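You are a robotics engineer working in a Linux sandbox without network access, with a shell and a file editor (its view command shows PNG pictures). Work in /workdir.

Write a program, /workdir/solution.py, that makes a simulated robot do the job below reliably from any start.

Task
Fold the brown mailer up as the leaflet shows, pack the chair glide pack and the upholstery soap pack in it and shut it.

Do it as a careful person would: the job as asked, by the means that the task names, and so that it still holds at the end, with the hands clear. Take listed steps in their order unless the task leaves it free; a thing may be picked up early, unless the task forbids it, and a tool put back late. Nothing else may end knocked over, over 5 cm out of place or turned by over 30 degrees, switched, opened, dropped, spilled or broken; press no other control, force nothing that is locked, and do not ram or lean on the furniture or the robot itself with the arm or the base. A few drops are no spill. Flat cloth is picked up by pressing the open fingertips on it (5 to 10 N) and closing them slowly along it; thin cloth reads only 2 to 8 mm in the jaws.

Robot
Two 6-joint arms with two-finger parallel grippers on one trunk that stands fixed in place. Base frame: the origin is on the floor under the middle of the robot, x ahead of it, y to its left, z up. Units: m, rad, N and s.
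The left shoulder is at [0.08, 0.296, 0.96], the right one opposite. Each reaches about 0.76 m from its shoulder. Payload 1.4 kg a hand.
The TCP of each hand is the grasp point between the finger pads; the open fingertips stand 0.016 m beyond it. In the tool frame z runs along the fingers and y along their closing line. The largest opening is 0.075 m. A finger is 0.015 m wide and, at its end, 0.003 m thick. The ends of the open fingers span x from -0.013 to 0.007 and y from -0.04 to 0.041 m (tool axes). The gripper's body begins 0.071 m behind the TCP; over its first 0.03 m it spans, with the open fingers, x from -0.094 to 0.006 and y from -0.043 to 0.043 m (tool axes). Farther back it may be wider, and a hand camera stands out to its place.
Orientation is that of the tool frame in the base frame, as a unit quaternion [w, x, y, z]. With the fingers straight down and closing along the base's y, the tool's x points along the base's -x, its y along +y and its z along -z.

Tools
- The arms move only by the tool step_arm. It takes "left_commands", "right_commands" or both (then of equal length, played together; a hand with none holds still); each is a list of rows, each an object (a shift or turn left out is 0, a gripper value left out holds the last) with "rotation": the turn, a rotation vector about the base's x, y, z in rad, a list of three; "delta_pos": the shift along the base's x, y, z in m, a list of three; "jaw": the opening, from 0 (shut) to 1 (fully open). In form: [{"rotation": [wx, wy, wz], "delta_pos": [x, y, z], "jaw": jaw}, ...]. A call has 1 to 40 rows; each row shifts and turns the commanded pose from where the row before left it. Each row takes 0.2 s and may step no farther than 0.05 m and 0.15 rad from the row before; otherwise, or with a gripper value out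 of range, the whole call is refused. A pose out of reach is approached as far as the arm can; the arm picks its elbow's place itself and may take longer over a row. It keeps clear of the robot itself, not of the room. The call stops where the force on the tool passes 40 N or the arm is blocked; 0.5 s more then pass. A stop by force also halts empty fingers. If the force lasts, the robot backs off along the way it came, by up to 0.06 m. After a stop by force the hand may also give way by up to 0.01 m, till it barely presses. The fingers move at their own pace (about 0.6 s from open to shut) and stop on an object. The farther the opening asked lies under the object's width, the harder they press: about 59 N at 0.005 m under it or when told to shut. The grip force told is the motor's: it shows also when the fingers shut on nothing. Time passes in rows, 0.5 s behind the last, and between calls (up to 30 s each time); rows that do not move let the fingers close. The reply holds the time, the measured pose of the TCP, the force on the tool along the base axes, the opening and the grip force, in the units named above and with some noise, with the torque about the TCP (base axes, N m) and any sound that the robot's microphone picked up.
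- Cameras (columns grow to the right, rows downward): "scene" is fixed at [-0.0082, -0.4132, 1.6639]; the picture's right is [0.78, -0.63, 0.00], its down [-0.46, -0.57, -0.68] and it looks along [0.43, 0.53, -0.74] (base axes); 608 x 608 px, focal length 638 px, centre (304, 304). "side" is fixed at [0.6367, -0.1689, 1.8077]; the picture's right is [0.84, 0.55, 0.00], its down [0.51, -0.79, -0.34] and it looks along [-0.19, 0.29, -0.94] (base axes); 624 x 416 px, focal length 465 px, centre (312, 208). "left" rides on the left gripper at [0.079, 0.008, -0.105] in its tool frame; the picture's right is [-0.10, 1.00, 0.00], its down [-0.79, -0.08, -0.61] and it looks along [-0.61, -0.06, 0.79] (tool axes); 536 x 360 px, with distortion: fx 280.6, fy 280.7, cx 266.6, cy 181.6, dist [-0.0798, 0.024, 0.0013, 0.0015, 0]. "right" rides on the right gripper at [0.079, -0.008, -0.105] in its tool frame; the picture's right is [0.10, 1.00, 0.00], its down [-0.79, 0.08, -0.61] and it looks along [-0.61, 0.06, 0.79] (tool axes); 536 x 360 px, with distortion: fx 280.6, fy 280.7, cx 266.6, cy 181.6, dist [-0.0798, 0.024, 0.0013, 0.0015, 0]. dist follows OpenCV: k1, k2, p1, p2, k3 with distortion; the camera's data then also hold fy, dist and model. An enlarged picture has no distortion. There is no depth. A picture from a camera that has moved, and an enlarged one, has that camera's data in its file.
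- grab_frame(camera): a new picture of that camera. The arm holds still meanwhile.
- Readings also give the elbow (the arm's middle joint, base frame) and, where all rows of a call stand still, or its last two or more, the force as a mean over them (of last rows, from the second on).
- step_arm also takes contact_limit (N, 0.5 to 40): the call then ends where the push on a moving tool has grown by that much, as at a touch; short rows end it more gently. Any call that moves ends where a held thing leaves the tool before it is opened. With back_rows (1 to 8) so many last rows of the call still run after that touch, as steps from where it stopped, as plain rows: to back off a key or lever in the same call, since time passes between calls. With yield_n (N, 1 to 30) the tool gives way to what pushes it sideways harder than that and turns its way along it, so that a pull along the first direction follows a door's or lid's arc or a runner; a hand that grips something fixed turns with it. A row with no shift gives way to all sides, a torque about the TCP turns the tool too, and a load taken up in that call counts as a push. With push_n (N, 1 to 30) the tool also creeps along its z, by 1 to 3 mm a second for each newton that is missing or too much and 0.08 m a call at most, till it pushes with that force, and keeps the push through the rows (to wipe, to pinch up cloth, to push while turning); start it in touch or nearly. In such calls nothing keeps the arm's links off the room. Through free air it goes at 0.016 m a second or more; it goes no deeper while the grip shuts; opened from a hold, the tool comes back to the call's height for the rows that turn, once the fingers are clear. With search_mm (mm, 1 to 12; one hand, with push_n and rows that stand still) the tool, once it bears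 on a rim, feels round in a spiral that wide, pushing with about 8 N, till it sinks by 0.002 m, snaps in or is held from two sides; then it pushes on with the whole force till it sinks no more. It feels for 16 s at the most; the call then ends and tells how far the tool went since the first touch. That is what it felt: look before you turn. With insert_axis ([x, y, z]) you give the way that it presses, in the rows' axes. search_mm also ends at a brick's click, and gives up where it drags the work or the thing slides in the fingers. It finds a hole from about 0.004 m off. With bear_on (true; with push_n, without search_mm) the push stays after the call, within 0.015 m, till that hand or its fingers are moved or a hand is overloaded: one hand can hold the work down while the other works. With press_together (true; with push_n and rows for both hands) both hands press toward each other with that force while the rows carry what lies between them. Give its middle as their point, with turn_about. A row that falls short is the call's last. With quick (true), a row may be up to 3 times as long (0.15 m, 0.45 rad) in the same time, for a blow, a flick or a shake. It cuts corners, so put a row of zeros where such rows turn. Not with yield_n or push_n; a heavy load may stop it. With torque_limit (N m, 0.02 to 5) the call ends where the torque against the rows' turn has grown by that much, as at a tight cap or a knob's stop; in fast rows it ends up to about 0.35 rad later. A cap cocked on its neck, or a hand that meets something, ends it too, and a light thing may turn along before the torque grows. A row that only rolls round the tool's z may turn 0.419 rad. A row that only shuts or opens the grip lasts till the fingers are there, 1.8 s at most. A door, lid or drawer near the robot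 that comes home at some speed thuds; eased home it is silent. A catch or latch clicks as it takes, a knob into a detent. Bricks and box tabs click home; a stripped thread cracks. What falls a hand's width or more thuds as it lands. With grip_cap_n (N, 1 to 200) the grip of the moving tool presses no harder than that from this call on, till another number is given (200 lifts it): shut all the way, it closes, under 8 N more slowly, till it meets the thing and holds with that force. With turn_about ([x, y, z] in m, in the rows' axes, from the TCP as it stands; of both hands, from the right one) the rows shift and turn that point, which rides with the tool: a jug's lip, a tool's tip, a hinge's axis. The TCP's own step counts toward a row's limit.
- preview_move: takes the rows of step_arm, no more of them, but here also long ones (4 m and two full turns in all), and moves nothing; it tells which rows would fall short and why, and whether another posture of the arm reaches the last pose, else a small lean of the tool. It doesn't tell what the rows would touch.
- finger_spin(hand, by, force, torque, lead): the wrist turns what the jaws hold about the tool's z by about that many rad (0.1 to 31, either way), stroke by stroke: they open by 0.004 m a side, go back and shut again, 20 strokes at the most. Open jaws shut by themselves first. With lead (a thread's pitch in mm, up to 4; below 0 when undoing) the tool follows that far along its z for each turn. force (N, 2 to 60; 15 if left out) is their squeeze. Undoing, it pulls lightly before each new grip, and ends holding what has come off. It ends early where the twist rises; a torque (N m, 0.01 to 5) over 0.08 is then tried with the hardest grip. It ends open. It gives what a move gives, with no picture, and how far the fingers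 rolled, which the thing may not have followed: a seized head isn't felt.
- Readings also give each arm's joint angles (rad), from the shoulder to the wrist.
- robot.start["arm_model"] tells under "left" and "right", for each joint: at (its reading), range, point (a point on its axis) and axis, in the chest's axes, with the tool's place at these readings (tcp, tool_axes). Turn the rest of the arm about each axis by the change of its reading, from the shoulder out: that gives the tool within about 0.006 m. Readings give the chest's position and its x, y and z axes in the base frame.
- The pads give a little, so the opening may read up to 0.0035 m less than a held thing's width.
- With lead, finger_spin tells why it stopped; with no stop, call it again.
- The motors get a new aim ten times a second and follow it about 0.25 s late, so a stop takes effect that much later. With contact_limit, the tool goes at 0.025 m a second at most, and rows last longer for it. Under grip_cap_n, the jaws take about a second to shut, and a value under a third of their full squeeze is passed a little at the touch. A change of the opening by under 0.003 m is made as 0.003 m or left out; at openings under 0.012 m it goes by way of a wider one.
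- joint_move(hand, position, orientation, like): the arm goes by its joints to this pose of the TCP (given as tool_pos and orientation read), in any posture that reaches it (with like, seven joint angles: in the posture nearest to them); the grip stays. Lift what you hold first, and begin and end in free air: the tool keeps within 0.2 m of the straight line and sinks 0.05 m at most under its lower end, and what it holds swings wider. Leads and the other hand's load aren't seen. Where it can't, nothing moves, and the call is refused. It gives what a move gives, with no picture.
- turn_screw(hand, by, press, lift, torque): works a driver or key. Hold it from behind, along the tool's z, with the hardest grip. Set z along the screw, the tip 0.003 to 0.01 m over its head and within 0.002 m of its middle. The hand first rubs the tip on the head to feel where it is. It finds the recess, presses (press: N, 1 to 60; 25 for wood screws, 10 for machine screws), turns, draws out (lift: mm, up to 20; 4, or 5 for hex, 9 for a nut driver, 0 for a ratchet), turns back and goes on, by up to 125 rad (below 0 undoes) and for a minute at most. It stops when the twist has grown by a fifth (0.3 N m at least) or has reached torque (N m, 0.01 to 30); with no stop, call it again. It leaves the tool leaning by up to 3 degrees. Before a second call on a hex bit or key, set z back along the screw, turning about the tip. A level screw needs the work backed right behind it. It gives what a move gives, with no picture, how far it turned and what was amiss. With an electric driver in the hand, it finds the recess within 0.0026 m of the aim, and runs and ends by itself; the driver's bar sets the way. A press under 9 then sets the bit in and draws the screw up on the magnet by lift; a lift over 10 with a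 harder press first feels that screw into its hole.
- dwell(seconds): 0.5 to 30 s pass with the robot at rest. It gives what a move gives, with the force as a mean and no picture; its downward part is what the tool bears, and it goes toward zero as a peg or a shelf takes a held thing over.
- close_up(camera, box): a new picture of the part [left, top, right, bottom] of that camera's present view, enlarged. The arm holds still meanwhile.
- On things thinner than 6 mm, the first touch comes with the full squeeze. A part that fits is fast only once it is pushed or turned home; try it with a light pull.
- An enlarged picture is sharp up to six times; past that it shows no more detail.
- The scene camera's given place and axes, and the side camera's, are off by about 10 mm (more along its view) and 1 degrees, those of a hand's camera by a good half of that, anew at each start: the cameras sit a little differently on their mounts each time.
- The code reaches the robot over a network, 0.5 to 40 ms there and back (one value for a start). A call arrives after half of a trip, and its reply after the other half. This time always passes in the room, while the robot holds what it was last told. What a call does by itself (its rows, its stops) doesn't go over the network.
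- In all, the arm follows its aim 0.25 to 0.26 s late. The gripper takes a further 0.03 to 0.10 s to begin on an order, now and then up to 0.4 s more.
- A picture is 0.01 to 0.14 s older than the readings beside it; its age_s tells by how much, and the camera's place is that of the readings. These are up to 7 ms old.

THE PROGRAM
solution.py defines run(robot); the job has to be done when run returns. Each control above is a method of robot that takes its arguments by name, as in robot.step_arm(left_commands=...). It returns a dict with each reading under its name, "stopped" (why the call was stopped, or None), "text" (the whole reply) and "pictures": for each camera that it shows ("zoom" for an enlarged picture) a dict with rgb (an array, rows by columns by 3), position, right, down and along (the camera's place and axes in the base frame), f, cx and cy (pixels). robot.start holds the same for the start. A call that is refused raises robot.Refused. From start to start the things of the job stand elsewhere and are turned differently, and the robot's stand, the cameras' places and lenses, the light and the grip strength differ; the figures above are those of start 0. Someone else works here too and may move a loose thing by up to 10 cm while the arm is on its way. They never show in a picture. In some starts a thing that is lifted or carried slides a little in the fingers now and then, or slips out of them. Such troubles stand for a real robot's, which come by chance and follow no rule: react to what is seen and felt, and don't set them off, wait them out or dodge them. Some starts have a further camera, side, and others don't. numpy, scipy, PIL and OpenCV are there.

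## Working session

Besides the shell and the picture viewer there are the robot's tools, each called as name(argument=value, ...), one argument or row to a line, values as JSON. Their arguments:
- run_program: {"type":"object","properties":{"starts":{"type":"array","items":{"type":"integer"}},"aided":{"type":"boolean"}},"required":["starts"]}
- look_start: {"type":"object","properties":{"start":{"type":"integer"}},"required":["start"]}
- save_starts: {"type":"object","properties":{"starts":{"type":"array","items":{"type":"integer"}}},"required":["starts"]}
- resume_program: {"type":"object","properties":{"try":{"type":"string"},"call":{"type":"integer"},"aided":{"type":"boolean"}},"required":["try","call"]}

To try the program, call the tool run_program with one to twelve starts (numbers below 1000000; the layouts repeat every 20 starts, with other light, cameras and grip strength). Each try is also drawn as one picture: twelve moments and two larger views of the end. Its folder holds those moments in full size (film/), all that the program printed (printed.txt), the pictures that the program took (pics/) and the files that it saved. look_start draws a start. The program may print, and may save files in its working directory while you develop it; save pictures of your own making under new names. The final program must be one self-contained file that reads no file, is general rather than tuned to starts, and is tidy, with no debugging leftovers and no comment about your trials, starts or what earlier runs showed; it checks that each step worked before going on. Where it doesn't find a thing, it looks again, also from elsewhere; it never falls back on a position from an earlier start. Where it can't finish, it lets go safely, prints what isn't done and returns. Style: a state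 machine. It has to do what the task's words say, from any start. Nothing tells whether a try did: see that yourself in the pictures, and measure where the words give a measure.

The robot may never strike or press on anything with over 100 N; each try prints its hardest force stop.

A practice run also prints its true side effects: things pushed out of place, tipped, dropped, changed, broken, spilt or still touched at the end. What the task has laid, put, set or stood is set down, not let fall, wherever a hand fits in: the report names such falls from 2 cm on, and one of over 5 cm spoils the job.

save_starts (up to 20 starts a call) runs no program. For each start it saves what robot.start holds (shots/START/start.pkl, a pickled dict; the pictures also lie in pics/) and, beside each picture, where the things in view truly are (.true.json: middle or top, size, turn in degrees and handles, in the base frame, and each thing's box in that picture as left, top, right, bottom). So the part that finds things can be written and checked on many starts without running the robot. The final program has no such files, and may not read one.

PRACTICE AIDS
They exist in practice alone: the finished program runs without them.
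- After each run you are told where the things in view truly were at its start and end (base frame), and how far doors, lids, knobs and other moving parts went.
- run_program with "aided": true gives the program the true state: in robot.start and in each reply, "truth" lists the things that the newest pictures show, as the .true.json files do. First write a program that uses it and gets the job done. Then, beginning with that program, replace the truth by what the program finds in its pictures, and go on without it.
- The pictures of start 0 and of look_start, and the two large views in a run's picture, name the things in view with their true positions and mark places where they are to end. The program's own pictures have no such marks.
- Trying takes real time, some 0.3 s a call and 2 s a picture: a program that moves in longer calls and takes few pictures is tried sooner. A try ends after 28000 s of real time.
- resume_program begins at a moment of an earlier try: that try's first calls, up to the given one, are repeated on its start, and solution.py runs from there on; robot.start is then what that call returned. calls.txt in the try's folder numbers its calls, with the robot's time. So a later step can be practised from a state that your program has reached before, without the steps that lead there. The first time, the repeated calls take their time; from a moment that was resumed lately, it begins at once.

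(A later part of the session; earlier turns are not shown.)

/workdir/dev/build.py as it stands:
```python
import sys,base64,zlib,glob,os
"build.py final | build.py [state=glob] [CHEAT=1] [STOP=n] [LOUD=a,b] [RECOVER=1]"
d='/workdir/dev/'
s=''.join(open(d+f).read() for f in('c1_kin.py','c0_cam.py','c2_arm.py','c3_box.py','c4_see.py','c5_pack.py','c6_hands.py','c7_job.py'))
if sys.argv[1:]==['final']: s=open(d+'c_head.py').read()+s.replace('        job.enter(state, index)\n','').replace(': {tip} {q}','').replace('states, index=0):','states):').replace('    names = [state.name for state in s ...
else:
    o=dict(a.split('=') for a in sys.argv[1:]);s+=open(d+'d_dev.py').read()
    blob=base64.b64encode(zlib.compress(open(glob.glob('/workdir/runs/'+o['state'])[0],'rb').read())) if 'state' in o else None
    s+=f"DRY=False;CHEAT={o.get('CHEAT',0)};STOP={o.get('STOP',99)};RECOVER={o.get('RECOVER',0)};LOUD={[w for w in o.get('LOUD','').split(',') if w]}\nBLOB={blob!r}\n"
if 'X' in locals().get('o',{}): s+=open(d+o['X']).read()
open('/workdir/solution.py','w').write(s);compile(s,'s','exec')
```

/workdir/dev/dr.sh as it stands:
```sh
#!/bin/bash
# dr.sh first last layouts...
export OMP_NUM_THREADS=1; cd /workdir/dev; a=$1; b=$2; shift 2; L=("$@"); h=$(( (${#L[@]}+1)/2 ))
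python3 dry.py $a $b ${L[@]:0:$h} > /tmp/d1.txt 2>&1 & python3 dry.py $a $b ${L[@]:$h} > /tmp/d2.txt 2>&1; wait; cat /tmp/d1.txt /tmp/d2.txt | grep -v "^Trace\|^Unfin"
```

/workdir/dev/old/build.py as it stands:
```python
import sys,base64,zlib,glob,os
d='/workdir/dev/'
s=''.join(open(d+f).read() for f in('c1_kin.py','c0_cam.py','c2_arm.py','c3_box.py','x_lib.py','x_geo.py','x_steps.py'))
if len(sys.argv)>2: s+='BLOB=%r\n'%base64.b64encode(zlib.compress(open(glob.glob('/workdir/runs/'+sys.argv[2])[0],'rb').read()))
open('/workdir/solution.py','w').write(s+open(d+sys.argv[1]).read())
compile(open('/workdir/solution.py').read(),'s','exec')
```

```bash
cd /workdir/dev; cat c6_hands.py c8_run.py c_head.py d_dev.py
```

```text
# ------------------------------------------------------------ hands and eyes

TABLE_GUESS = 0.74
CHEST_FRONT = 0.18
WORK_X = 0.425
FULL_GRIP = 200


def room_at(arm, tip, tool):
    """How much room a pose leaves to the joints' ends and to the robot's chest, in metres."""
    camera = tip + tool @ vec(0.08, 0, -0.12)
    return min(0.3 * joint_margin(arm.joints_for(tip, tool)), camera[0] - 0.02 - CHEST_FRONT)


def easiest(arm, options, poses):
    """The first option whose poses all leave enough room, or else the one that leaves most."""
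    return max(options, key=lambda option: min(0.036, *(room_at(arm, *pose) for pose in poses(option))))


def leaning_home(arm, tip, lean):
    """Tool axes that lean toward the arm's own shoulder."""
    away = tip - arm_root(arm.hand)
    return rot_z(np.arctan2(away[1], away[0])) @ rot_y(-rad(lean)) @ DOWN


def calibrate(arms, sightings, blank):
    """Fit the arms' errors and the blank's pose to the sightings of it; give the blank."""
    def misfit(values, only=None):
        errors = {s: values[4 + 36 * n:40 + 36 * n] for n, s in enumerate(arms)}
        misses = []
        for s, q, way, gravity, seen_axes, seen_place in sightings:
            if only not in (None, s):
                misses.append(np.full(6, np.nan))
                continue
            axes, place = arms[s].camera_at(q, way, errors[s], gravity)
            twist = turn_of(rot_z(values[3]) @ seen_axes @ axes.T)
            shift = values[:3] + rot_z(values[3]) @ seen_place - place + np.cross(twist, 0.15 * axes[:, 2])
            misses.append(np.r_[shift / 0.0005, twist / 0.002])
        return np.concatenate(misses + [(errors[s] - ERROR_MEAN) / ERROR_SPREAD for s in arms])

    values = np.concatenate([blank.centre, [blank.yaw]] + [arm.errors for arm in arms.values()])
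    owners = [None] * 4 + [s for s in arms for _ in range(36)]
    for _ in range(2):
        miss = misfit(values)
        slopes = [misfit(values + 1e-6 * step, owner) - miss for step, owner in zip(np.eye(len(values)), owners)]
        values = values - np.linalg.lstsq(np.nan_to_num(slopes).T / 1e-6, miss, rcond=None)[0]
    if np.sqrt(np.mean(misfit(values)[:-72] ** 2)) > 2.5:
        raise Unfinished("the views of the blank do not agree")
    for n, arm in enumerate(arms.values()):
        arm.errors = values[4 + 36 * n:40 + 36 * n]
    return Mailer(values[:3], rot_z(values[3]))


class Hands:
    """Moving, holding and looking: what all the steps of the job are made of."""

    def __init__(self, robot):
        self.robot = robot
        self.arms = {s: Arm(NAME[s], robot.start) for s in (LEFT, RIGHT)}
        self.box, self.mat = None, None
        self.holding = {}
        self.heard = ""

    # Moving

    def path(self, s):
        return Path(self.arms[s])

    def go(self, *paths, **options):
        reply = play(self.robot, self.arms.values(), *paths, **options)
        self.heard += str(reply.get("heard", ""))

    def fly(self, *paths, **options):
        """Move through free air, which also shows how the arms trail their commands."""
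        before = [path.arm.q for path in paths]
        self.go(*(path.wait(2) for path in paths), **options)
        for path, q in zip(paths, before):
            path.arm.settle(q)

    def come_to(self, s, tip, tool, opening, distance):
        """Bring a hand to that distance short of a pose; give the path that goes on to it."""
        self.fly(self.path(s).grip(opening).swing(tip - distance * tool[:, 2], tool), grip_cap_n=FULL_GRIP)
        return self.path(s).line(tip - 0.015 * tool[:, 2], speed=0.08).line(tip, rows=4).wait(1)

    def rest(self, *sides):
        """Take these hands up beside the mailer, from where their cameras see it."""
        paths = []
        for s in sides:
            tip = self.box.at(s * 195, -20, 135)
            tip[0] = max(tip[0], 0.33)
            tool = easiest(self.arms[s], [self.box.hand(s * 25, pitch) for pitch in (0, 10, 20, 30)],
                           lambda tool: [(tip, tool)])
            path = self.path(s)
            if np.linalg.norm(path.tip - tip) > 0.025 or np.linalg.norm(turn_of(path.tool @ tool.T)) > 0.25:
                paths.append(path.swing(tip, tool).grip(0, 2))
        if paths:
            self.fly(*paths)

    def backed_out(self, path, height):
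        """Add a way back along the fingers, till the tips are that high over the table."""
        rise = self.box.centre[2] + height - path.tip[2]
        return path.line(path.tip - path.tool[:, 2] * np.clip(rise / -path.tool[2, 2], 0.02, 0.16), speed=0.1)

    # Holding the mailer

    def press(self, s, u, v, leans=tuple(product((20, 35), (0, 10, 20, 30)))):
        """Press the mailer's floor onto the mat with the shut fingertips."""
        tip = self.box.at(u, v, 3)
        tool = easiest(self.arms[s], [self.box.hand(s * roll, pitch) for roll, pitch in leans],
                       lambda tool: [(tip, tool), (tip - 0.1 * tool[:, 2], tool)])
        self.go(self.come_to(s, tip, tool, 0, 0.1).line(force=-12 * EZ, rows=2).wait(1))
        self.holding[s] = "floor"

    def pinch(self, s, tip, tool, opening, distance, what, thinnest=0.001, thickest=0.005):
        """Take card between the fingers and check that it is there."""
        self.go(self.come_to(s, tip, tool, opening, distance).grip(0, 6))
        self.holding[s] = what
        if not thinnest < self.arms[s].width < thickest:
            raise Unfinished(f"the {NAME[s]} hand missed the {what}")

    def let_go(self, s):
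        """Take a hand off what it holds, and back to its rest."""
        what = self.holding.pop(s, None)
        if what:
            path = self.path(s).line(force=np.zeros(3), rows=2).wait(1)
            if what == "wall's top":
                path.line(path.tip + 0.02 * EZ)
            elif what != "floor":
                self.go(path)
                path = self.path(s).grip(32, 4)
            self.go(self.backed_out(path, 0.105), may_lose=True)
        self.rest(s)

    # Looking

    def view(self, camera):
        picture = self.robot.grab_frame(camera=camera)["pictures"][camera]
        solids = [part for arm in self.arms.values() for part in arm.solids(arm.hand != camera)]
        for arm in self.arms.values():
            if arm.hand == camera:
                return View(picture, arm.camera_at(arm.measured, arm.way), solids, 1 + np.linalg.norm(arm.force) / 4)
        return View(picture, camera_pose(picture), solids)

    def look(self, moved=(), fixed=()):
        """See where the mailer stands and how it is bent; moved: the creases that may have changed much."""
        self.rest(*(s for s in self.arms if s not in self.holding))
        views = [self.view(NAME[s]) for s in self.arms]
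        self.box = self.measure(views, moved, fixed)

    def measure(self, views, moved, fixed):
        box = fit_mailer(self.box, views, moved, fixed)
        if box is None:
            raise Unfinished("the mailer was not seen where it should be")
        return box

    def standby(self, s):
        """The pose in which a hand is out of the other's way and overlooks the table."""
        return vec(0.3, 0.46 if s == LEFT else -0.27, 0.97), rot_z(s * 0.8) @ rot_y(-0.3) @ DOWN

    def stand_by(self, swivel=0.0):
        poses = {s: self.standby(s) for s in self.arms}
        self.fly(*(self.path(s).travel(tip, rot_z(s * swivel) @ tool).grip(0) for s, (tip, tool) in poses.items()))

    def viewpoints(self, s, count):
        """Poses that show the flat blank to a hand's camera and differ as much as they can."""
        arm, random, found = self.arms[s], np.random.default_rng(count), []

        def shows_outline(axes, place):
            x, y, z = ((self.box.centre + OUTLINE @ self.box.axes.T / 1000 - place) @ axes).T
            seen = OUTLINE[(np.abs(x) < 0.85 * z) & (y > -0.55 * z) & (y < np.minimum(np.abs(x) - 0.2 * z, 0.2 * z))]
            return len(seen) > 140 and np.linalg.eigvalsh(np.cov(seen[:, :2].T))[0] > 55 ** 2

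        for _ in range(20000):
            lean, heading = random.uniform(0, 0.85), random.uniform(-np.pi, np.pi)
            tool = turn(lean * vec(np.cos(heading), np.sin(heading), 0)) @ rot_z(random.uniform(-2.2, 2.7)) @ DOWN
            eye, gaze = tool @ vec(0.08, 0, -0.12), tool @ vec(-0.3, 0, 0.95)
            target = self.box.at(random.uniform(-70, 70), random.uniform(-20, 100), 0)
            tip = target + gaze * (random.uniform(0.06, 0.15) + eye[2]) / min(gaze[2], -0.1) - eye
            spots = np.array([tip, tip + eye, tip - tool @ (WRIST_TO_TCP + TIP)])
            clear = (spots[:, 0].min() > 0.235 and spots[1, 2] > target[2] + 0.1 and gaze[2] < -0.6
                     and np.all(spots[:, :2].max(0) < self.box.centre[:2] + (0.17, 0.16)))
            q = inverse(arm.hand, tip - tool @ TIP, tool) if clear else None
            if joint_margin(q) > 0.15 and shows_outline(tool @ arm.mount[0], tip + eye):
                found.append((q, tip, tool))
                if len(found) == 15 * count:
                    break
        if not found:
            raise Unfinished(f"the {NAME[s]} hand cannot look at the mailer")
        joints = np.array([pose[0] for pose in found]) * (1, 1, 1, 1, 1, 0.6)
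        chosen = [np.abs(joints - joints.mean(0)).sum(1).argmin()]
        while len(chosen) < count:
            chosen.append(np.min([np.linalg.norm(joints - joints[k], axis=1) for k in chosen], 0).argmax())
        tour = [chosen.pop(0)]
        while chosen:
            tour.append(chosen.pop(np.abs(joints[chosen] - joints[tour[-1]]).max(1).argmin()))
        return [found[k][1:] for k in tour]

    def sight_blank(self, count):
        """Calibrate both arms on the flat blank, with that many views each, and find it and the mat."""
        sightings, views = [], []
        for s, arm in self.arms.items():
            for tip, tool in self.viewpoints(s, count):
                self.fly(self.path(s).grip(0).travel(tip, tool).wait(2))
                view = self.view(arm.hand)
                seen = blank_in_view(self.box, view)
                if seen is not None:
                    view.axes, view.place = seen.axes.T @ view.axes, seen.local(view.place) / 1000
                    sightings.append((s, arm.measured, arm.way, gravity_torques(arm.hand, arm.measured),
                                      view.axes, view.place))
                    views.append(view)
                    self.box = calibrate(self.arms, sightings, self.box)
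            self.fly(self.path(s).travel(*self.standby(s)))
            if sum(sighting[0] == s for sighting in sightings) < 0.6 * count:
                raise Unfinished(f"the {arm.hand} hand's camera did not see the blank")
        for view in views:
            view.axes, view.place = self.box.axes @ view.axes, self.box.at(*view.place * 1000)
        self.mat = find_mat(views, self.box)




def run(robot):
    job = Job(robot)
    undone = work(job, make_states(job))
    if undone:
        attempt(job, "let go", job.withdraw)
        print("Not done: " + "; ".join(undone))
    else:
        print("The mailer is folded, packed and shut.")
"""Fold the brown mailer, pack the two packs in it and shut it.

The job is a state machine (make_states and work, at the end of this file). Each state is one fold or one pack,
and it is over only when the hand cameras, the jaws or the click of the tabs show that it has worked.
The flat blank, whose shape is known, first serves as the target on which both arms and their cameras are
calibrated. The arms are soft, so every motion is laid out in joint angles together with the force that it exerts.
"""
# ---- development wrapper
import pickle,base64,zlib,time,traceback
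np.set_printoptions(precision=3,suppress=True,linewidth=200)
nums=lambda v:'('+','.join(f'{a:.0f}' for a in v)+')'
TRUE={n:'brown mailer '+{'front':'front wall','back':'back wall','tuck':'tuck flap'}.get(n,n.replace('outer','outer wall').replace('inner','inner wall').replace(' top',' wall top').replace('wing','lid wing')) for n in CREASES}
SH={n:''.join(w[0] for w in n.split()) if ' ' in n else n[0].upper() for n in CREASES}
class Spy:
    def __init__(s,robot): s.r=robot;s.Refused=robot.Refused;s.start=robot.start;s.calls=0;s.job=None;s.time=0
    def __getattr__(s,n):
        def f(**k):
            r=getattr(s.r,n)(**k);s.calls+=1;s.time=r.get('time_s',s.time)
            if s.job is not None:
                for t in r.get('truth',[]): s.job.T[t['name']]=t;s.job.fresh[t['name']]=s.calls
                if n=='grab_frame': s.job.pics.append(r['pictures'][k['camera']])
            if r.get('heard'): print('  heard',r['heard'])
            for key in r:
                if 'out of reach' in key: print('  !',key[:5],r[key][:90])
            if r.get('stopped'): print('  stop',r['stopped'][:200])
            return r
        return f
def felt(a):
    pts,ax,p,T=chain(a.hand,a.measured);J=np.cross(ax,p+T@TIP-pts);w=1/(LAG_SCATTER*STIFFNESS)
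    return a.force+np.linalg.lstsq(J*w[:,None],STIFFNESS*(a.q-a.measured)*w,rcond=None)[0]
class Halt(BaseException): pass
class Dev(Job):
    G=None;n=0;state=''
    def __init__(s,robot): super().__init__(robot);s.T={};s.fresh={};s.pics=[]
    def enter(s,state,index):
        if index>=STOP: raise Halt
        s.state=state.name;r=s.robot;s.pics=[];d={k:v for k,v in s.__dict__.items() if k!='robot'};d['index']=index;d['calls']=r.calls+1
        d['arms']={k:a.__dict__ for k,a in s.arms.items()};d['packs']=[p.__dict__ for p in s.packs];d['box']=s.box and s.box.__dict__
        if not DRY and r.calls>getattr(s,'calls0',0): r.dwell(seconds=.5);pickle.dump(d,open(f'{r.calls}.state','wb'))
        print(f'[{index}] {state.name} call {r.calls} t{r.time:.0f}')
    def truth(s,since):
        "true box in my frame, and the angles seen lately"
        if s.G is None or s.fresh.get('brown mailer',-1)<since: return None,{}
        m=s.T['brown mailer'];R,t=s.G;A={n:s.T[k]['now'] for n,k in TRUE.items() if k in s.T and s.fresh.get(k,-1)>=since}
        return Mailer(vec(*(R@vec(*m['centre'])+t)[:2],s.box.centre[2]),R@rot_z(rad(m['yaw']))),A
    def sight_blank(s,count):
        super().sight_blank(count)
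        if 'brown mailer' in s.T:
            m=s.T['brown mailer'];R=rot_z(s.box.yaw-rad(m['yaw']));s.G=R,s.box.centre-R@vec(*m['centre'][:2],.74)
            print('  gauge',nums((s.box.centre-vec(*m['centre'][:2],.74))*1e3),round(np.degrees(wrap(s.box.yaw-rad(m['yaw']))),1),'mat',s.mat)
    def view(s,camera):
        v=super().view(camera);v.raw=(s.pics[-1],(v.axes,v.place),[p for a in s.arms.values() for p in a.solids(a.hand!=camera)],v.unsteady)
        if s.state.startswith(('find','calib')): s.keep(dict(raw=[v.raw],box=s.box and s.box.__dict__,T=s.T,cam=camera),'cal')
        if s.state.startswith('pack'): s.keep(dict(raw=[v.raw],box=s.box.__dict__,T=s.T,G=s.G,state=s.state),'pk')
        return v
    def keep(s,d,kind):
        if not DRY: s.n+=1;open(f'{s.n:03d}.{kind}','wb').write(zlib.compress(pickle.dumps(d),1))
    def measure(s,views,moved,fixed):
        since=s.robot.calls-1;exp=s.box
        if CHEAT and 'side' in s.cams: s.robot.grab_frame(camera='side')
        true,A=s.truth(since);s.keep(dict(raw=[v.raw for v in views],box=exp.__dict__,moved=moved,fixed=fixed,true=true and true.__dict__,A=A,state=s.state,holding=dict(s.holding)),'look')
        got=fit_mailer(exp,views,moved,fixed);o=f'  look{s.n} '
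        dev=lambda a,b:nums(b.local(a.centre)[:2])+f'y{np.degrees(wrap(a.yaw-b.yaw)):.1f}'
        if got is None: o+='LOST '
        else: o+='%d/%d '%edge_support(got,views)+'moved'+dev(got,exp)+' '+' '.join(f'{SH[n]}={got.angles[n]:.0f}' for n in CREASES if n in moved or abs(got.angles[n]-exp.angles[n])>4)
        if true is not None:
            g=got or exp;o+=' | err'+dev(g,true)+(f" tilt{s.T['brown mailer']['tilt']}" if s.T['brown mailer']['tilt'] else '')+' '+' '.join(f'{SH[n]}:{a:.0f}' for n,a in A.items() if n in moved or abs(a-g.angles[n])>5)
            if CHEAT:
                if got is None or np.linalg.norm(g.centre-true.centre)>.004 or abs(wrap(g.yaw-true.yaw))>.035: g=true.bent(g.angles);o+=' CHEAT'
                got=g.bent({n:a for n,a in A.items() if n not in fixed})
        print(o)
        if got is None: raise Unfinished('the mailer was not seen where it should be')
        return got
    def grasp_for(s,pack,least):
        g=super().grasp_for(pack,least);t=s.T.get(pack.name);o=''
        if t and s.G: o='err'+nums(1e3*pack.axes.T@(pack.centre-s.G[0]@vec(*t['centre'])-s.G[1]))+' y%.0f'%np.degrees(wrap(2*(np.arctan2(pack.axes[1,0],pack.axes[0,0])-rad(t['yaw'])-np.arctan2(s.G[0][1,0],s.G[0][0,0])))/2)
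        print('  pack',pack.centre[:2],round(np.degrees(np.arctan2(pack.axes[1,0],pack.axes[0,0]))),'fit%.2f'%pack.fit,g and g[2],o);return g
    def lies_inside(s,pack,*a):
        ok=super().lies_inside(pack,*a);t=s.T.get(pack.name);o=''
        if t and s.G: o=' true'+nums(s.box.local(s.G[0]@vec(*t['centre'])+s.G[1]))+' y%.0f'%((t['yaw']-np.degrees(s.box.yaw))%180)
        print('  inside',ok,'fit%.2f'%pack.fit,nums(s.box.local(pack.centre)),'y%.0f'%(np.degrees(np.arctan2(pack.axes[1,0],pack.axes[0,0])-s.box.yaw)%180),o);return ok
    def tip_up(s,side):
        e=super().tip_up(side)
        if LOUD or 'experiment' in globals(): print('  tipped',e)
        return e
    def pinch(s,side,*a,**k):
        try: super().pinch(side,*a,**k)
        finally: r=s.arms[side];print('  pinch',round(r.width*1e3,1),nums(s.box.local(r.tip()[0])-s.box.local(a[0])))
    def go(s,*paths,**k):
        super().go(*paths,**k)
        if LOUD and any(w in s.state for w in LOUD):
            _,A=s.truth(-1);old=s.__dict__.setdefault('old',{});o=[f'{SH[n]}={a:.0f}' for n,a in A.items() if abs(a-old.get(n,0))>=2];old.update({n:a for n,a in A.items() if abs(a-old.get(n,0))>=2})
            print('   ',*[f"{p.arm.hand[0]}{nums(s.box.local(p.arm.tip()[0]))} d{nums(s.box.axes.T@(p.arm.tip()[0]-p.tip)*1e3)} f{nums(s.box.axes.T@felt(p.arm))} w{p.arm.width*1e3:.0f}" for p in paths],*o)
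    def recover(s):
        if not RECOVER:
            if 'side' in s.cams: s.robot.grab_frame(camera='side')
            raise Halt
        super().recover()
def run(robot):
    spy=Spy(robot);index=0
    if BLOB:
        d=pickle.loads(zlib.decompress(base64.b64decode(BLOB)));job=Dev.__new__(Dev);index=job.index0=d.pop('index');spy.calls=job.calls0=d.pop('calls');job.__dict__.update(d);job.robot=spy;job.__dict__.setdefault('pressed',False)
        def mk(c,v): o=c.__new__(c);o.__dict__.update(v);return o
        job.arms={k:mk(Arm,v) for k,v in d['arms'].items()};job.packs=[mk(Pack,{'taken_at':None,**v}) for v in d['packs']];job.box=d['box'] and mk(Mailer,d['box']);index=job.index0=[t.name for t in make_states(job)].index(job.state)
    else: job=Dev(spy);job.cams=list(robot.start['pictures']);job.T={t['name']:t for t in robot.start.get('truth',[])}
    spy.job=job;t0=time.time()
    if 'experiment' in globals(): return experiment(job)
    try: print('RESULT',work(job,make_states(job),index))
    except Halt: print('HALT')
    except Exception: print(traceback.format_exc()[-900:])
    if job.G: print('end',*[f'{SH[n]}:{a:.0f}' for n,a in job.truth(-1)[1].items() if n in('lid','tuck','left wing','right wing')])
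    print(f'calls {spy.calls} t{spy.time:.0f} real {time.time()-t0:.0f}')
```

```bash
cd /workdir/dev; cat c2_arm.py; python3 build.py RECOVER=1; ./dr.sh 0 25 13 17 2>&1 | tail -30
```

```text
# ------------------------------------------------------------------- arms

ROW_TIME = 0.2
STIFFNESS = vec(80, 80, 80, 10, 10, 10)
FARTHEST_AIM = 0.08    # with its aim farther beyond the hand, the robot takes the arm for blocked
STRETCHED = 0.7        # with its elbow straighter than this, an arm does not follow its commands exactly
TIP = vec(-0.002, 0, 0.016)


def block(xs, ys, zs):
    return np.array([(x, y, z) for x in xs for y in ys for z in zs], float)


# The shape of the hand in tool axes, and the thickness of the arm.
FINGER = [np.vstack([block((-0.008, 0.005), (0, 0.002), [0.016]), block((-0.036, 0.007), (0, 0.008), [-0.013])]),
          np.vstack([block((-0.036, 0.007), (0, 0.008), [-0.013]), block((-0.085, 0.008), (0, 0.022), [-0.055])])]
PALM = block((-0.09, 0.008), (-0.062, 0.062), (-0.056, -0.075))
WRIST = [block((-0.094, 0.008), (-0.06, 0.06), (-0.07, -0.125)), block((-0.08, -0.005), (-0.04, 0.04), (-0.12, -0.21)),
         block((0, 0.1), (-0.02, 0.02), (-0.09, -0.145))]
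BALL = block(*[(-0.035, 0.035)] * 3)

# What sets the true hand apart from its reading, and how large each part may be.
ERROR_SPREAD = np.concatenate([
    [0.012] * 3, [0.015] * 3,                    # shift and turn of the arm's foot
    [0.012, 0.015, 0.015, 0.04, 0.04, 0.015],    # joint offsets
    [0, 0.001, 0.002, 0.01, 0.01, 0],            # sag per N m
    [0.001] * 6,                                 # backlash
    [0.006] * 6,                                 # scale of the joint readings
    [0.005] * 3, [0.01] * 3]) + 1e-6             # shift and turn of the hand camera
ERROR_MEAN = np.zeros(36)
ERROR_MEAN[18:24] = -0.0015

# How far each joint stays behind its aim: friction, friction per N m, droop per N m, and offset.
LAG_MEAN = np.array([[5.8, 1.5, 0, 0.5], [7, 1.55, 0.5, -7], [9, 1.1, -1, 1],
                     [10, 7, -4, 2.5], [10.7, 15, -7.5, 1.8], [10.6, 10, 0, 0]]) / 1000
LAG_SPREAD = np.array([[1, 0, 0, 1], [1.5, 0.2, 0.4, 3], [1.5, 0.2, 0.5, 3],
                       [1.5, 3, 2, 2], [1.5, 3, 2, 1], [1, 0, 0, 2]]) / 1000
LAG_SCATTER = vec(2.5, 3.6, 5, 4.5, 2.5, 3.2) / 1000


class Unfinished(Exception):
    """A step that cannot be done or did not work."""


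class Stopped(Unfinished):
    """A motion that the robot broke off."""


class Arm:
    """One arm: its calibration, its friction and the pose that it was last told."""

    def __init__(self, hand, reply):
        self.hand = hand
        self.errors = ERROR_MEAN.copy()
        self.lag = LAG_MEAN.copy()
        self.lag_doubt = np.array([np.diag(row ** 2) for row in LAG_SPREAD])
        self.read(reply)
        self.q = self.measured.copy()
        self.way = np.zeros(6)
        self.aim = self.q
        self.astray = False
        self.force = np.zeros(3)
        self.jaw = min(1.0, self.width / 0.075)
        self.told = self.reading
        picture = reply["pictures"][hand]
        axes, place = camera_pose(picture)
        self.mount = self.told[1].T @ axes, self.told[1].T @ (place - self.told[0])

    def read(self, reply):
        self.measured = vec(*reply[self.hand + "_joint angles"])[[0, 1, 3, 4, 5, 6]]
        self.width = reply[self.hand + "_gripper_width"]
        self.reading = vec(*reply[self.hand + "_tool_pos"]), from_quaternion(reply[self.hand + "_orientation"])

    def pose_at(self, q, way=0.0, errors=None, gravity=None):
        """The true pose of the tool at these joint readings."""
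        e = self.errors if errors is None else errors
        gravity = gravity_torques(self.hand, q) if gravity is None else gravity
        true_q = q + e[6:12] + e[12:18] * gravity + e[18:24] * way + e[24:30] * (q - Q_MIDDLE)
        p, tool = chain(self.hand, true_q)[2:]
        root, lean = arm_root(self.hand), turn(e[3:6])
        return root + e[:3] + lean @ (p - root), lean @ tool

    def camera_at(self, q, way=0.0, errors=None, gravity=None):
        e = self.errors if errors is None else errors
        p, tool = self.pose_at(q, way, e, gravity)
        return tool @ turn(e[33:36]) @ self.mount[0], p + tool @ (self.mount[1] + e[30:33])

    def tip(self, planned=False):
        """Where the middle between the fingertips is, and the tool's axes."""
        p, tool = self.pose_at(self.q) if planned else self.pose_at(self.measured, self.way)
        return p + tool @ TIP, tool

    def solids(self, with_arm):
        """Clouds of points, each round a convex part of the hand or the arm."""
        p, tool = self.pose_at(self.measured, self.way)
        clouds = [(part + (0, self.width / 2, 0)) * (1, s, 1) for part in FINGER for s in (1, -1)]
        clouds = [p + part @ tool.T for part in clouds + [PALM] + (WRIST if with_arm else [])]
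        if with_arm:
            joints = chain(self.hand, self.measured)[0]
            clouds += [np.linspace(a + BALL, b + BALL, 6).reshape(-1, 3) for a, b in zip(joints[1:4], joints[2:5])]
        return clouds

    def joints_for(self, tip, tool):
        """The joint readings that put the fingertips there, or None."""
        p = tip - tool @ TIP
        aim_p, aim_tool = p, tool
        q = inverse(self.hand, p, tool)
        if q is None:
            aim_p = p + 0.03 * unit(arm_root(self.hand) - p)
        for _ in range(4):
            q = inverse(self.hand, aim_p, aim_tool)
            if q is None:
                return None
            got_p, got_tool = self.pose_at(q)
            aim_p, aim_tool = aim_p + p - got_p, tool @ got_tool.T @ aim_tool
        return q

    def joints_near(self, tip, tool):
        """The joint readings for a pose; at the edge of its reach the hand leans a little."""
        axes = [unit(np.cross(-tool[:, 2], arm_root(self.hand) - tip))]
        for lean in np.arange(0, 15, 1.5):
            q = max((self.joints_for(tip, turn(rad(lean) * axis) @ tool) for axis in axes), key=joint_margin)
            if joint_margin(q) > 0:
                return q
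            axes[1:] = [*tool.T, *-tool.T]
        raise Unfinished(f"a place is out of the {self.hand} hand's reach: {tip} {q}")

    def lag_terms(self, torque=0.0):
        gravity = gravity_torques(self.hand, self.q)
        return np.column_stack([self.way, self.way * np.abs(torque - gravity), gravity, np.ones(6)])

    def settle(self, before):
        """Learn from a motion through free air that began at these joint angles."""
        if self.q[2] < STRETCHED:
            return
        missed_by = np.linalg.norm(self.tip()[0] - self.tip(planned=True)[0])
        if self.astray or missed_by > 0.008 or np.abs(self.q - self.measured).max() > 0.03:
            self.told = chain(self.hand, self.aim - self.q + self.measured)[2:]
            self.astray = False
            return
        for j, terms in enumerate(self.lag_terms()):
            if abs(self.way[j]) == 1 and abs(self.q[j] - before[j]) > 0.015:
                miss = self.aim[j] - self.measured[j] - terms @ self.lag[j]
                spread = self.lag_doubt[j] @ terms
                variance = terms @ spread + LAG_SCATTER[j] ** 2
                if miss * miss < 12 * variance:
                    self.lag[j] += spread * miss / variance
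                    self.lag_doubt[j] -= np.outer(spread, spread) / variance

    def give_in(self):
        """Take the place where the arm has come to rest as its plan."""
        self.q, self.force = self.measured.copy(), np.zeros(3)

    def advance(self, q, jaw, force):
        """The pose to tell the arm so that its joints go on to q and it pushes with that force."""
        self.way = np.clip(self.way + (q - self.q) / 0.0015, -1, 1)
        self.q, self.jaw, self.force = q, jaw, force
        points, axes, p, tool = chain(self.hand, q)
        levers = np.cross(axes, p + tool @ TIP - points)
        torque = levers @ force
        torque *= FARTHEST_AIM / max(np.linalg.norm(torque / STIFFNESS @ levers), FARTHEST_AIM)
        aim = q + (self.lag_terms(torque) * self.lag).sum(1) + torque / STIFFNESS
        aim = np.clip(aim, Q_LOW + 0.012, Q_HIGH - 0.012)
        self.aim = aim
        return *chain(self.hand, aim)[2:], jaw


class Path:
    """A motion of one arm, laid out as joint angles for every row."""

    def __init__(self, arm):
        self.arm = arm
        self.rows = []
        self.q, self.jaw, self.force = arm.q, arm.jaw, arm.force
        self.tip, self.tool = arm.tip(planned=True)

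    def add(self, q, force=None):
        self.q = q
        self.force = self.force if force is None else force
        self.rows.append((q, self.jaw, self.force))

    def line(self, tip=None, tool=None, speed=0.06, force=None, rows=None):
        tip = self.tip if tip is None else tip
        tool = self.tool if tool is None else tool
        start_force = self.force
        force = start_force if force is None else np.asarray(force, float)
        rotation = turn_of(tool @ self.tool.T)
        length = max(np.linalg.norm(tip - self.tip), 0.15 * np.linalg.norm(rotation))
        count = rows or max(1, int(np.ceil(length / (speed * ROW_TIME))))
        for f in parts(count):
            q = self.arm.joints_near(self.tip + f * (tip - self.tip), turn(f * rotation) @ self.tool)
            self.add(q, start_force + f * (force - start_force))
        self.tip, self.tool = tip, tool
        return self

    def reachable_part(self, tip):
        """Go toward a place as far as the arm reaches."""
        for point in np.linspace(self.tip, tip, 8)[1:]:
            if joint_margin(self.arm.joints_for(point, self.tool)) <= 0:
                break
            self.line(point, rows=1)
        return self

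    def swing(self, tip, tool, speed=0.6):
        """Go to a pose by the joints."""
        start, q = self.q, self.arm.joints_near(tip, tool)
        count = int(np.abs((q - start) * [1.5, 1.5, 1.3, 1, 1, 0.7]).max() / (speed * ROW_TIME)) + 2
        for f in parts(count):
            self.add(start + (q - start) * (0.6 * f + 0.4 * f * f * (3 - 2 * f)))
        self.tip, self.tool = tip, tool
        return self

    def swivel(self, point, rotation, rows):
        """Turn the hand about a point."""
        tip, tool = self.tip, self.tool
        for f in parts(rows):
            self.line(point + turn(f * rotation) @ (tip - point), turn(f * rotation) @ tool)
        return self

    def travel(self, tip, tool, speed=0.6):
        """Turn as in a swing, but keep the fingertips at least as high as on the straight way."""
        start, first = self.tip, len(self.rows)
        self.swing(tip, tool, speed)
        count = len(self.rows) - first
        for k in range(count - 1):
            q, jaw, force = self.rows[first + k]
            p, axes = self.arm.pose_at(q)
            f = (k + 1) / count
            straight = self.arm.joints_for(start + (tip - start) * (0.6 * f + 0.4 * f * f * (3 - 2 * f)), axes)
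            if joint_margin(straight) > 0:
                self.rows[first + k] = straight, jaw, force
        return self

    def grip(self, millimetres, rows=0):
        self.jaw = min(1.0, millimetres / 75)
        return self.wait(rows)

    def wait(self, rows):
        for _ in range(rows):
            self.add(self.q)
        return self


def rows_between(start, goals):
    """Rows that lead one or both hands through the goals: their commands, their poses and their goals' numbers."""
    commands = {hand + "_commands": [] for hand in start}
    poses, numbers = [start], []
    for k, goal in enumerate(goals):
        steps = {hand: (p - poses[-1][hand][0], turn_of(tool @ poses[-1][hand][1].T))
                 for hand, (p, tool, _) in goal.items()}
        cuts = 1 + int(max(max(np.linalg.norm(d) / 0.049, np.linalg.norm(w) / 0.148) for d, w in steps.values()))
        if len(numbers) + cuts > 40:
            break
        for hand, (shift, rotation) in steps.items():
            row = {"delta_pos": (shift / cuts).tolist(), "rotation": (rotation / cuts).tolist(),
                   "jaw": float(goal[hand][2])}
            commands[hand + "_commands"] += [row] * cuts
        poses += [{hand: (goal[hand][0] - (1 - f) * shift, turn((f - 1) * rotation) @ goal[hand][1])
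                   for hand, (shift, rotation) in steps.items()} for f in parts(cuts)]
        numbers += [k] * cuts
    return commands, poses[1:], numbers


def row_named(message, count):
    """The index of the row that a message names, or else of the last one."""
    row = re.search(r"row (\d+)", message)
    return min(int(row.group(1)), count) - 1 if row else count - 1


def play(robot, arms, *paths, may_lose=False, **options):
    """Run the paths of one or both arms together."""
    count = max(len(path.rows) for path in paths)
    for path in paths:
        path.wait(count - len(path.rows))
    goals = [{path.arm.hand: path.arm.advance(*path.rows[k]) for path in paths} for k in range(count)]
    moving = [path.arm for path in paths]
    while goals:
        commands, poses, numbers = rows_between({arm.hand: arm.told for arm in moving}, goals)
        reply = robot.step_arm(**commands, **options)
        for arm in arms:
            arm.read(reply)
        if not reply["stopped"]:
            # A row that falls short is the call's last.
            short = " ".join(str(reply[key]) for key in reply if "hand out of reach" in key)
            last = row_named(short, len(numbers))
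            for arm in moving:
                arm.told, arm.astray = poses[last][arm.hand], arm.astray or bool(short)
            goals = goals[numbers[last] + 1:]
            continue
        # A stop takes the aim of both arms back to where they are, and with it their push.
        for arm in arms:
            arm.told, arm.astray = arm.reading, True
        if not (may_lose and "left the tool" in reply["stopped"]):
            for arm in arms:
                arm.give_in()
            raise Stopped("a motion was stopped: " + reply["stopped"])
        for arm in arms:
            if arm not in moving:
                play(robot, arms, Path(arm).wait(2), may_lose=True)
        goals = goals[numbers[row_named(reply["stopped"], len(numbers))]:]
    return reply


0 13 [0.434 0.198] 629 s  | 
0 17 [0.434 0.294] 630 s [10] l:plate=10 | 
```

run_program(
  starts=[73,77,66,71,64,67,80,62,72,75,76,79],
  aided=true,
)

```text
start 73: the program ran to its end; ended at 1253 s after 411 calls; force stops 0; side effects: none; picture: runs/113_start73/film.png
truly, at the start (base frame, m): brown mailer middle [0.3, 0.205, 0.741], turned -87.0 degrees; chair glide pack middle [0.518, -0.265, 0.749], turned 146.0 degrees; brown mailer inside top [0.304, 0.205, 0.743], turned -87.0 degrees; upholstery soap pack middle [0.525, -0.076, 0.749], turned 61.0 degrees; brown mailer front wall middle [0.212, 0.2, 0.741], turned to 0.0 degrees (shut 90.0, open 0.0); brown mailer right outer wall middle [0.307, 0.08, 0.741], turned to -0.0 degrees (shut 90.0, open 0.0); brown mailer back wall middle [0.388, 0.21, 0.741], turned to -0.0 degrees (shut 90.0, open 0.0); brown mailer right front ear middle [0.22, 0.085, 0.741], turned to -0.0 degrees (shut 90.0, open 0.0); brown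 mailer right back ear middle [0.393, 0.095, 0.741], turned to 0.0 degrees (shut 90.0, open 0.0); brown mailer right wall top middle [0.309, 0.045, 0.741], turned to 0.0 degrees (shut 90.0, open 0.0); brown mailer left outer wall middle [0.293, 0.33, 0.741], turned to -0.0 degrees (shut 90.0, open 0.0); brown mailer left front ear middle [0.207, 0.315, 0.741], turned to -0.0 degrees (shut 90.0, open 0.0); brown mailer right inner wall middle [0.311, 0.011, 0.741], turned to 0.0 degrees (shut 90.0, open 0.0); brown mailer left back ear middle [0.38, 0.324, 0.741], turned to 0.0 degrees (shut 90.0, open 0.0); brown mailer lid middle [0.474, 0.215, 0.741], turned to -0.0 degrees (shut 90.0, open 0.0); brown mailer left wall top middle [0.291, 0.364, 0.741], turned to 0.0 degrees (shut 90.0, open 0.0)
truly, at the end (base frame, m): brown mailer middle [0.424, 0.12, 0.741], turned -92.0 degrees; chair glide pack middle [0.419, 0.161, 0.752], turned 178.0 degrees; upholstery soap pack middle [0.419, 0.093, 0.752], turned -1.0 degrees; brown mailer right wall top middle [0.421, 0.03, 0.804], turned to 94.9 degrees (shut 90.0, open 0.0); brown mailer left wall top middle [0.427, 0.21, 0.805], turned to 86.8 degrees (shut 90.0, open 0.0); brown mailer right outer wall middle [0.421, 0.027, 0.773], turned to 89.6 degrees (shut 90.0, open 0.0); brown mailer left outer wall middle [0.427, 0.213, 0.773], turned to 89.6 degrees (shut 90.0, open 0.0); brown mailer right front ear middle [0.389, 0.031, 0.772], turned to 89.5 degrees (shut 90.0, open 0.0); brown mailer left front ear middle [0.395, 0.211, 0.772], turned to 89.5 degrees (shut 90.0, open 0.0); brown mailer right inner wall middle [0.421, 0.033, 0.773], turned to 85.3 degrees (shut 90.0, open 0.0); brown mailer right lid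 wing middle [0.422, 0.04, 0.779], turned to 95.0 degrees (shut 90.0, open 0.0); brown mailer left lid wing middle [0.428, 0.202, 0.779], turned to 89.1 degrees (shut 90.0, open 0.0); brown mailer left inner wall middle [0.427, 0.206, 0.774], turned to 92.5 degrees (shut 90.0, open 0.0); brown mailer left back ear middle [0.458, 0.209, 0.771], turned to 89.5 degrees (shut 90.0, open 0.0); white tray middle [0.335, -0.185, 0.752], turned -90.0 degrees; teal lint roller middle [0.45, 0.505, 0.832], turned -90.0 degrees
truly, parts that move: brown mailer front wall turns from 90 (shut) to 0 (open) degrees: 0 at the start, 0 to 90.6 on the way, 89.3 at the end; brown mailer right outer wall turns from 90 (shut) to 0 (open) degrees: -0 at the start, -1 to 90.5 on the way, 89.6 at the end; brown mailer back wall turns from 90 (shut) to 0 (open) degrees: -0 at the start, -0.6 to 140.2 on the way, 91.1 at the end; brown mailer right front ear turns from 90 (shut) to 0 (open) degrees: -0 at the start, -0 to 164.1 on the way, 89.5 at the end; brown mailer right back ear turns from 90 (shut) to 0 (open) degrees: 0 at the start, -8.4 to 166.3 on the way, 89.5 at the end; brown mailer right wall top turns from 90 (shut) to 0 (open) degrees: 0 at the start, 0 to 156.1 on the way, 94.9 at the end; brown mailer left outer wall turns from 90 (shut) to 0 (open) degrees: -0 at the start, -0.1 to 89.7 on the way, 89.6 at the end; brown mailer left front ear turns from 90 (shut) to 0 (open) degrees: -0 at the start, -0 to 166.5 on the way, 89.5 at the end
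ld the right back ear call 213 t677
  look43 610/714 moved(-0,1)y0.1  | err(1,0)y-0.5 rt:45
  pinch 2.2 (-0,2,1)
  look44 316/385 moved(6,2)y-0.8 rt=40 | err(-0,-2)y-0.2 tilt1 
  look45 316/397 moved(-0,2)y-0.5 rbe=101 rw=-1 | err(1,1)y-0.8 rw:-1
[15] fold the right front ear call 233 t742
  look46 277/354 moved(-2,-0)y0.1 rfe=101 | err(1,1)y-0.6 rfe:98
[16] fold the right flap call 241 t779
  look47 305/366 moved(-0,0)y0.1 rt=79 ri=28 | err(1,1)y-0.5 rt:93 ri:6
[18] lock the right wall call 249 t813
  stop stopped in row 6 (right hand): the held thing left the tool; the commanded pose is now the measured one
  heard click, click
  look48 245/318 moved(-4,2)y0.6  | err(2,3)y-0.9 
[19] pack the chair glide pack call 266 t857
  look51 512/632 moved(-3,-3)y0.6  | err(1,1)y-0.2 
  pack [ 0.528 -0.26 ] -31 fit0.87 32 err(2,-6,0) y1
  pack [ 0.531 -0.268] -31 fit0.96 32 err(8,-11,0) y2
  inside False fit0.44 (394,101,9) y58  true(-43,-2,12) y89
  look57 520/624 moved(-1,4)y-0.1  | err(1,-0)y-0.3 
[19] pack the chair glide pack call 291 t912
  inside True fit0.79 (-43,-2,12) y86  true(-42,-6,12) y89
  inside True fit0.80 (-42,-3,12) y88  true(-42,-6,12) y89
  look62 528/626 moved(0,0)y0.0  | err(1,0)y-0.3 
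[20] pack the upholstery soap pack call 300 t930
  pack [ 0.527 -0.077] -122 fit0.71 32 err(13,2,0) y-5
  pack [ 0.536 -0.067] -119 fit0.84 32 err(0,5,0) y-2
  inside True fit0.92 (29,-4,12) y90  true(24,-4,12) y89
  look68 528/627 moved(-0,-0)y-0.0  | err(1,-0)y-0.3 
[21] fold the left wing call 318 t969
  pinch 8.9 (-1,-0,-0)
  look69 253/350 moved(-2,1)y-1.7 lw=-4 | err(5,-2)y-1.0 tilt2 
  look70 268/373 moved(4,3)y-0.7 lw=91 | err(5,-1)y-0.7 tilt2 lw:83
[22] fold the tuck flap call 331 t1019
  look71 515/631 moved(-2,-0)y0.5  | err(1,-0)y-0.2 lw:83
  pinch 8.9 (-2,3,2)
  look72 252/328 moved(-4,-1)y0.4 T=9 | err(1,-2)y0.0 tilt1 lw:83
  pinch 2.2 (-1,-1,0)
  look73 213/311 moved(-1,1)y1.3 T=58 | err(3,-1)y0.3 lw:83
[23] fold the right wing call 350 t1086
  look74 255/347 moved(-1,-1)y-0.3 rw=98 | err(3,-1)y0.0 rw:95 lw:83
[24] shut the lid call 358 t1121
  look75 539/654 moved(-2,1)y-0.2  | err(1,-1)y-0.1 
  stop stopped in row 7 (right hand): the held thing left the tool; the commanded pose is now the measured one
  look76 354/508 moved(5,2)y-2.6 L=80 | err(3,1)y-0.7 rw:95 rt:95 ri:85
[25] press the lid home call 404 t1221
  look77 480/614 moved(-1,-1)y0.4 L=86 | err(2,-0)y-0.3 rw:95 rt:95 ri:85
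RESULT []
end L:91 T:88 rw:95 lw:89
calls 411 t1253 real 1713

start 77: the program ran to its end; ended at 1176 s after 380 calls; force stops 0; side effects: none; picture: runs/113_start77/film.png
truly, at the start (base frame, m): brown mailer middle [0.331, 0.293, 0.741], turned -73.0 degrees; chair glide pack middle [0.559, -0.031, 0.749], turned -140.0 degrees; brown mailer inside top [0.334, 0.294, 0.743], turned -73.0 degrees; upholstery soap pack middle [0.54, -0.196, 0.749], turned -91.0 degrees; brown mailer left outer wall middle [0.293, 0.412, 0.741], turned to -0.0 degrees (shut 90.0, open 0.0); brown mailer front wall middle [0.247, 0.267, 0.741], turned to 0.0 degrees (shut 90.0, open 0.0); brown mailer back wall middle [0.415, 0.319, 0.741], turned to -0.0 degrees (shut 90.0, open 0.0); brown mailer left front ear middle [0.213, 0.377, 0.741], turned to -0.0 degrees (shut 90.0, open 0.0); brown mailer left back ear middle [0.379, 0.429, 0.741], turned to 0.0 degrees (shut 90.0, open 0.0); brown mailer left wall top middle [0.283, 0.445, 0.741], turned to 0.0 degrees (shut 90.0, open 0.0); brown mailer left inner wall middle [0.272, 0.478, 0.741], turned to 0.0 degrees (shut 90.0, open 0.0); brown mailer right outer wall middle [0.368, 0.174, 0.741], turned to -0.0 degrees (shut 90.0, open 0.0); brown mailer right front ear middle [0.282, 0.157, 0.741], turned to -0.0 degrees (shut 90.0, open 0.0); brown mailer right back ear middle [0.448, 0.209, 0.741], turned to 0.0 degrees (shut 90.0, open 0.0); brown mailer lid middle [0.497, 0.345, 0.741], turned to -0.0 degrees (shut 90.0, open 0.0); brown mailer left lid wing middle [0.466, 0.446, 0.741], turned to 0.0 degrees (shut 90.0, open 0.0)
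truly, at the end (base frame, m): brown mailer middle [0.421, 0.22, 0.741], turned -90.0 degrees; chair glide pack middle [0.421, 0.265, 0.752], turned 180.0 degrees; brown mailer inside top [0.425, 0.22, 0.743], turned -90.0 degrees; upholstery soap pack middle [0.428, 0.196, 0.752], turned -180.0 degrees; brown mailer left wall top middle [0.422, 0.31, 0.805], turned to 84.3 degrees (shut 90.0, open 0.0); brown mailer right wall top middle [0.421, 0.13, 0.804], turned to 92.9 degrees (shut 90.0, open 0.0); brown mailer left outer wall middle [0.422, 0.313, 0.773], turned to 89.6 degrees (shut 90.0, open 0.0); brown mailer right outer wall middle [0.421, 0.126, 0.773], turned to 89.6 degrees (shut 90.0, open 0.0); brown mailer left front ear middle [0.39, 0.31, 0.772], turned to 89.5 degrees (shut 90.0, open 0.0); brown mailer right front ear middle [0.389, 0.13, 0.772], turned to 90.0 degrees (shut 90.0, open 0.0); brown mailer left lid wing middle [0.423, 0.302, 0.779], turned to 89.1 degrees (shut 90.0, open 0.0); brown mailer left inner wall middle [0.422, 0.306, 0.774], turned to 95.0 degrees (shut 90.0, open 0.0); brown mailer right inner wall middle [0.421, 0.133, 0.773], turned to 87.3 degrees (shut 90.0, open 0.0); brown mailer right lid wing middle [0.422, 0.139, 0.779], turned to 93.0 degrees (shut 90.0, open 0.0); brown mailer right back ear middle [0.452, 0.13, 0.771], turned to 90.0 degrees (shut 90.0, open 0.0); white tray middle [0.338, -0.073, 0.752], turned -87.0 degrees
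truly, parts that move: brown mailer left outer wall turns from 90 (shut) to 0 (open) degrees: -0 at the start, -3 to 89.9 on the way, 89.6 at the end; brown mailer front wall turns from 90 (shut) to 0 (open) degrees: 0 at the start, 0 to 90.6 on the way, 89.3 at the end; brown mailer back wall turns from 90 (shut) to 0 (open) degrees: -0 at the start, -0.8 to 140.1 on the way, 91.1 at the end; brown mailer left front ear turns from 90 (shut) to 0 (open) degrees: -0 at the start, -0 to 167.3 on the way, 89.5 at the end; brown mailer left back ear turns from 90 (shut) to 0 (open) degrees: 0 at the start, -8.2 to 160.1 on the way, 89.5 at the end; brown mailer left wall top turns from 90 (shut) to 0 (open) degrees: 0 at the start, 0 to 156.6 on the way, 84.3 at the end; brown mailer left inner wall turns from 90 (shut) to 0 (open) degrees: 0 at the start, -1.2 to 109.5 on the way, 95 at the end; brown mailer right outer wall turns from 90 (shut) to 0 (open) degrees: -0 at the start, -0 to 90.5 on the way, 89.6 at the end
ommanded pose is now the measured one
  heard click, click
  look39 260/349 moved(3,-1)y0.5  | err(1,1)y0.5 rfe:1 rt:50
[14] fold the right back ear call 189 t612
  look40 581/693 moved(-1,1)y-0.0 rfe=-2 | err(0,1)y-0.5 rt:50
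  pinch 2.2 (-0,1,-1)
  look41 277/329 moved(3,3)y0.2 rt=51 ri=-2 | err(1,-1)y-0.3 
  look42 297/351 moved(-1,1)y-0.5 rbe=103 rw=0 | err(0,-0)y0.2 rw:-0
[15] fold the right front ear call 208 t674
  look43 266/318 moved(-0,-0)y-0.4 rfe=102 | err(-0,0)y-0.2 rfe:98
[16] fold the right flap call 216 t708
  look44 289/331 moved(-1,0)y-0.0 rt=81 ri=24 | err(-1,-0)y-0.2 rt:94 ri:3
[18] lock the right wall call 224 t742
  stop stopped in row 6 (right hand): the held thing left the tool; the commanded pose is now the measured one
  heard click, click
  look45 215/269 moved(-3,1)y0.7  | err(0,-0)y-0.5 
[19] pack the chair glide pack call 241 t784
  look48 355/431 moved(-0,-2)y0.4  | err(0,1)y-0.1 
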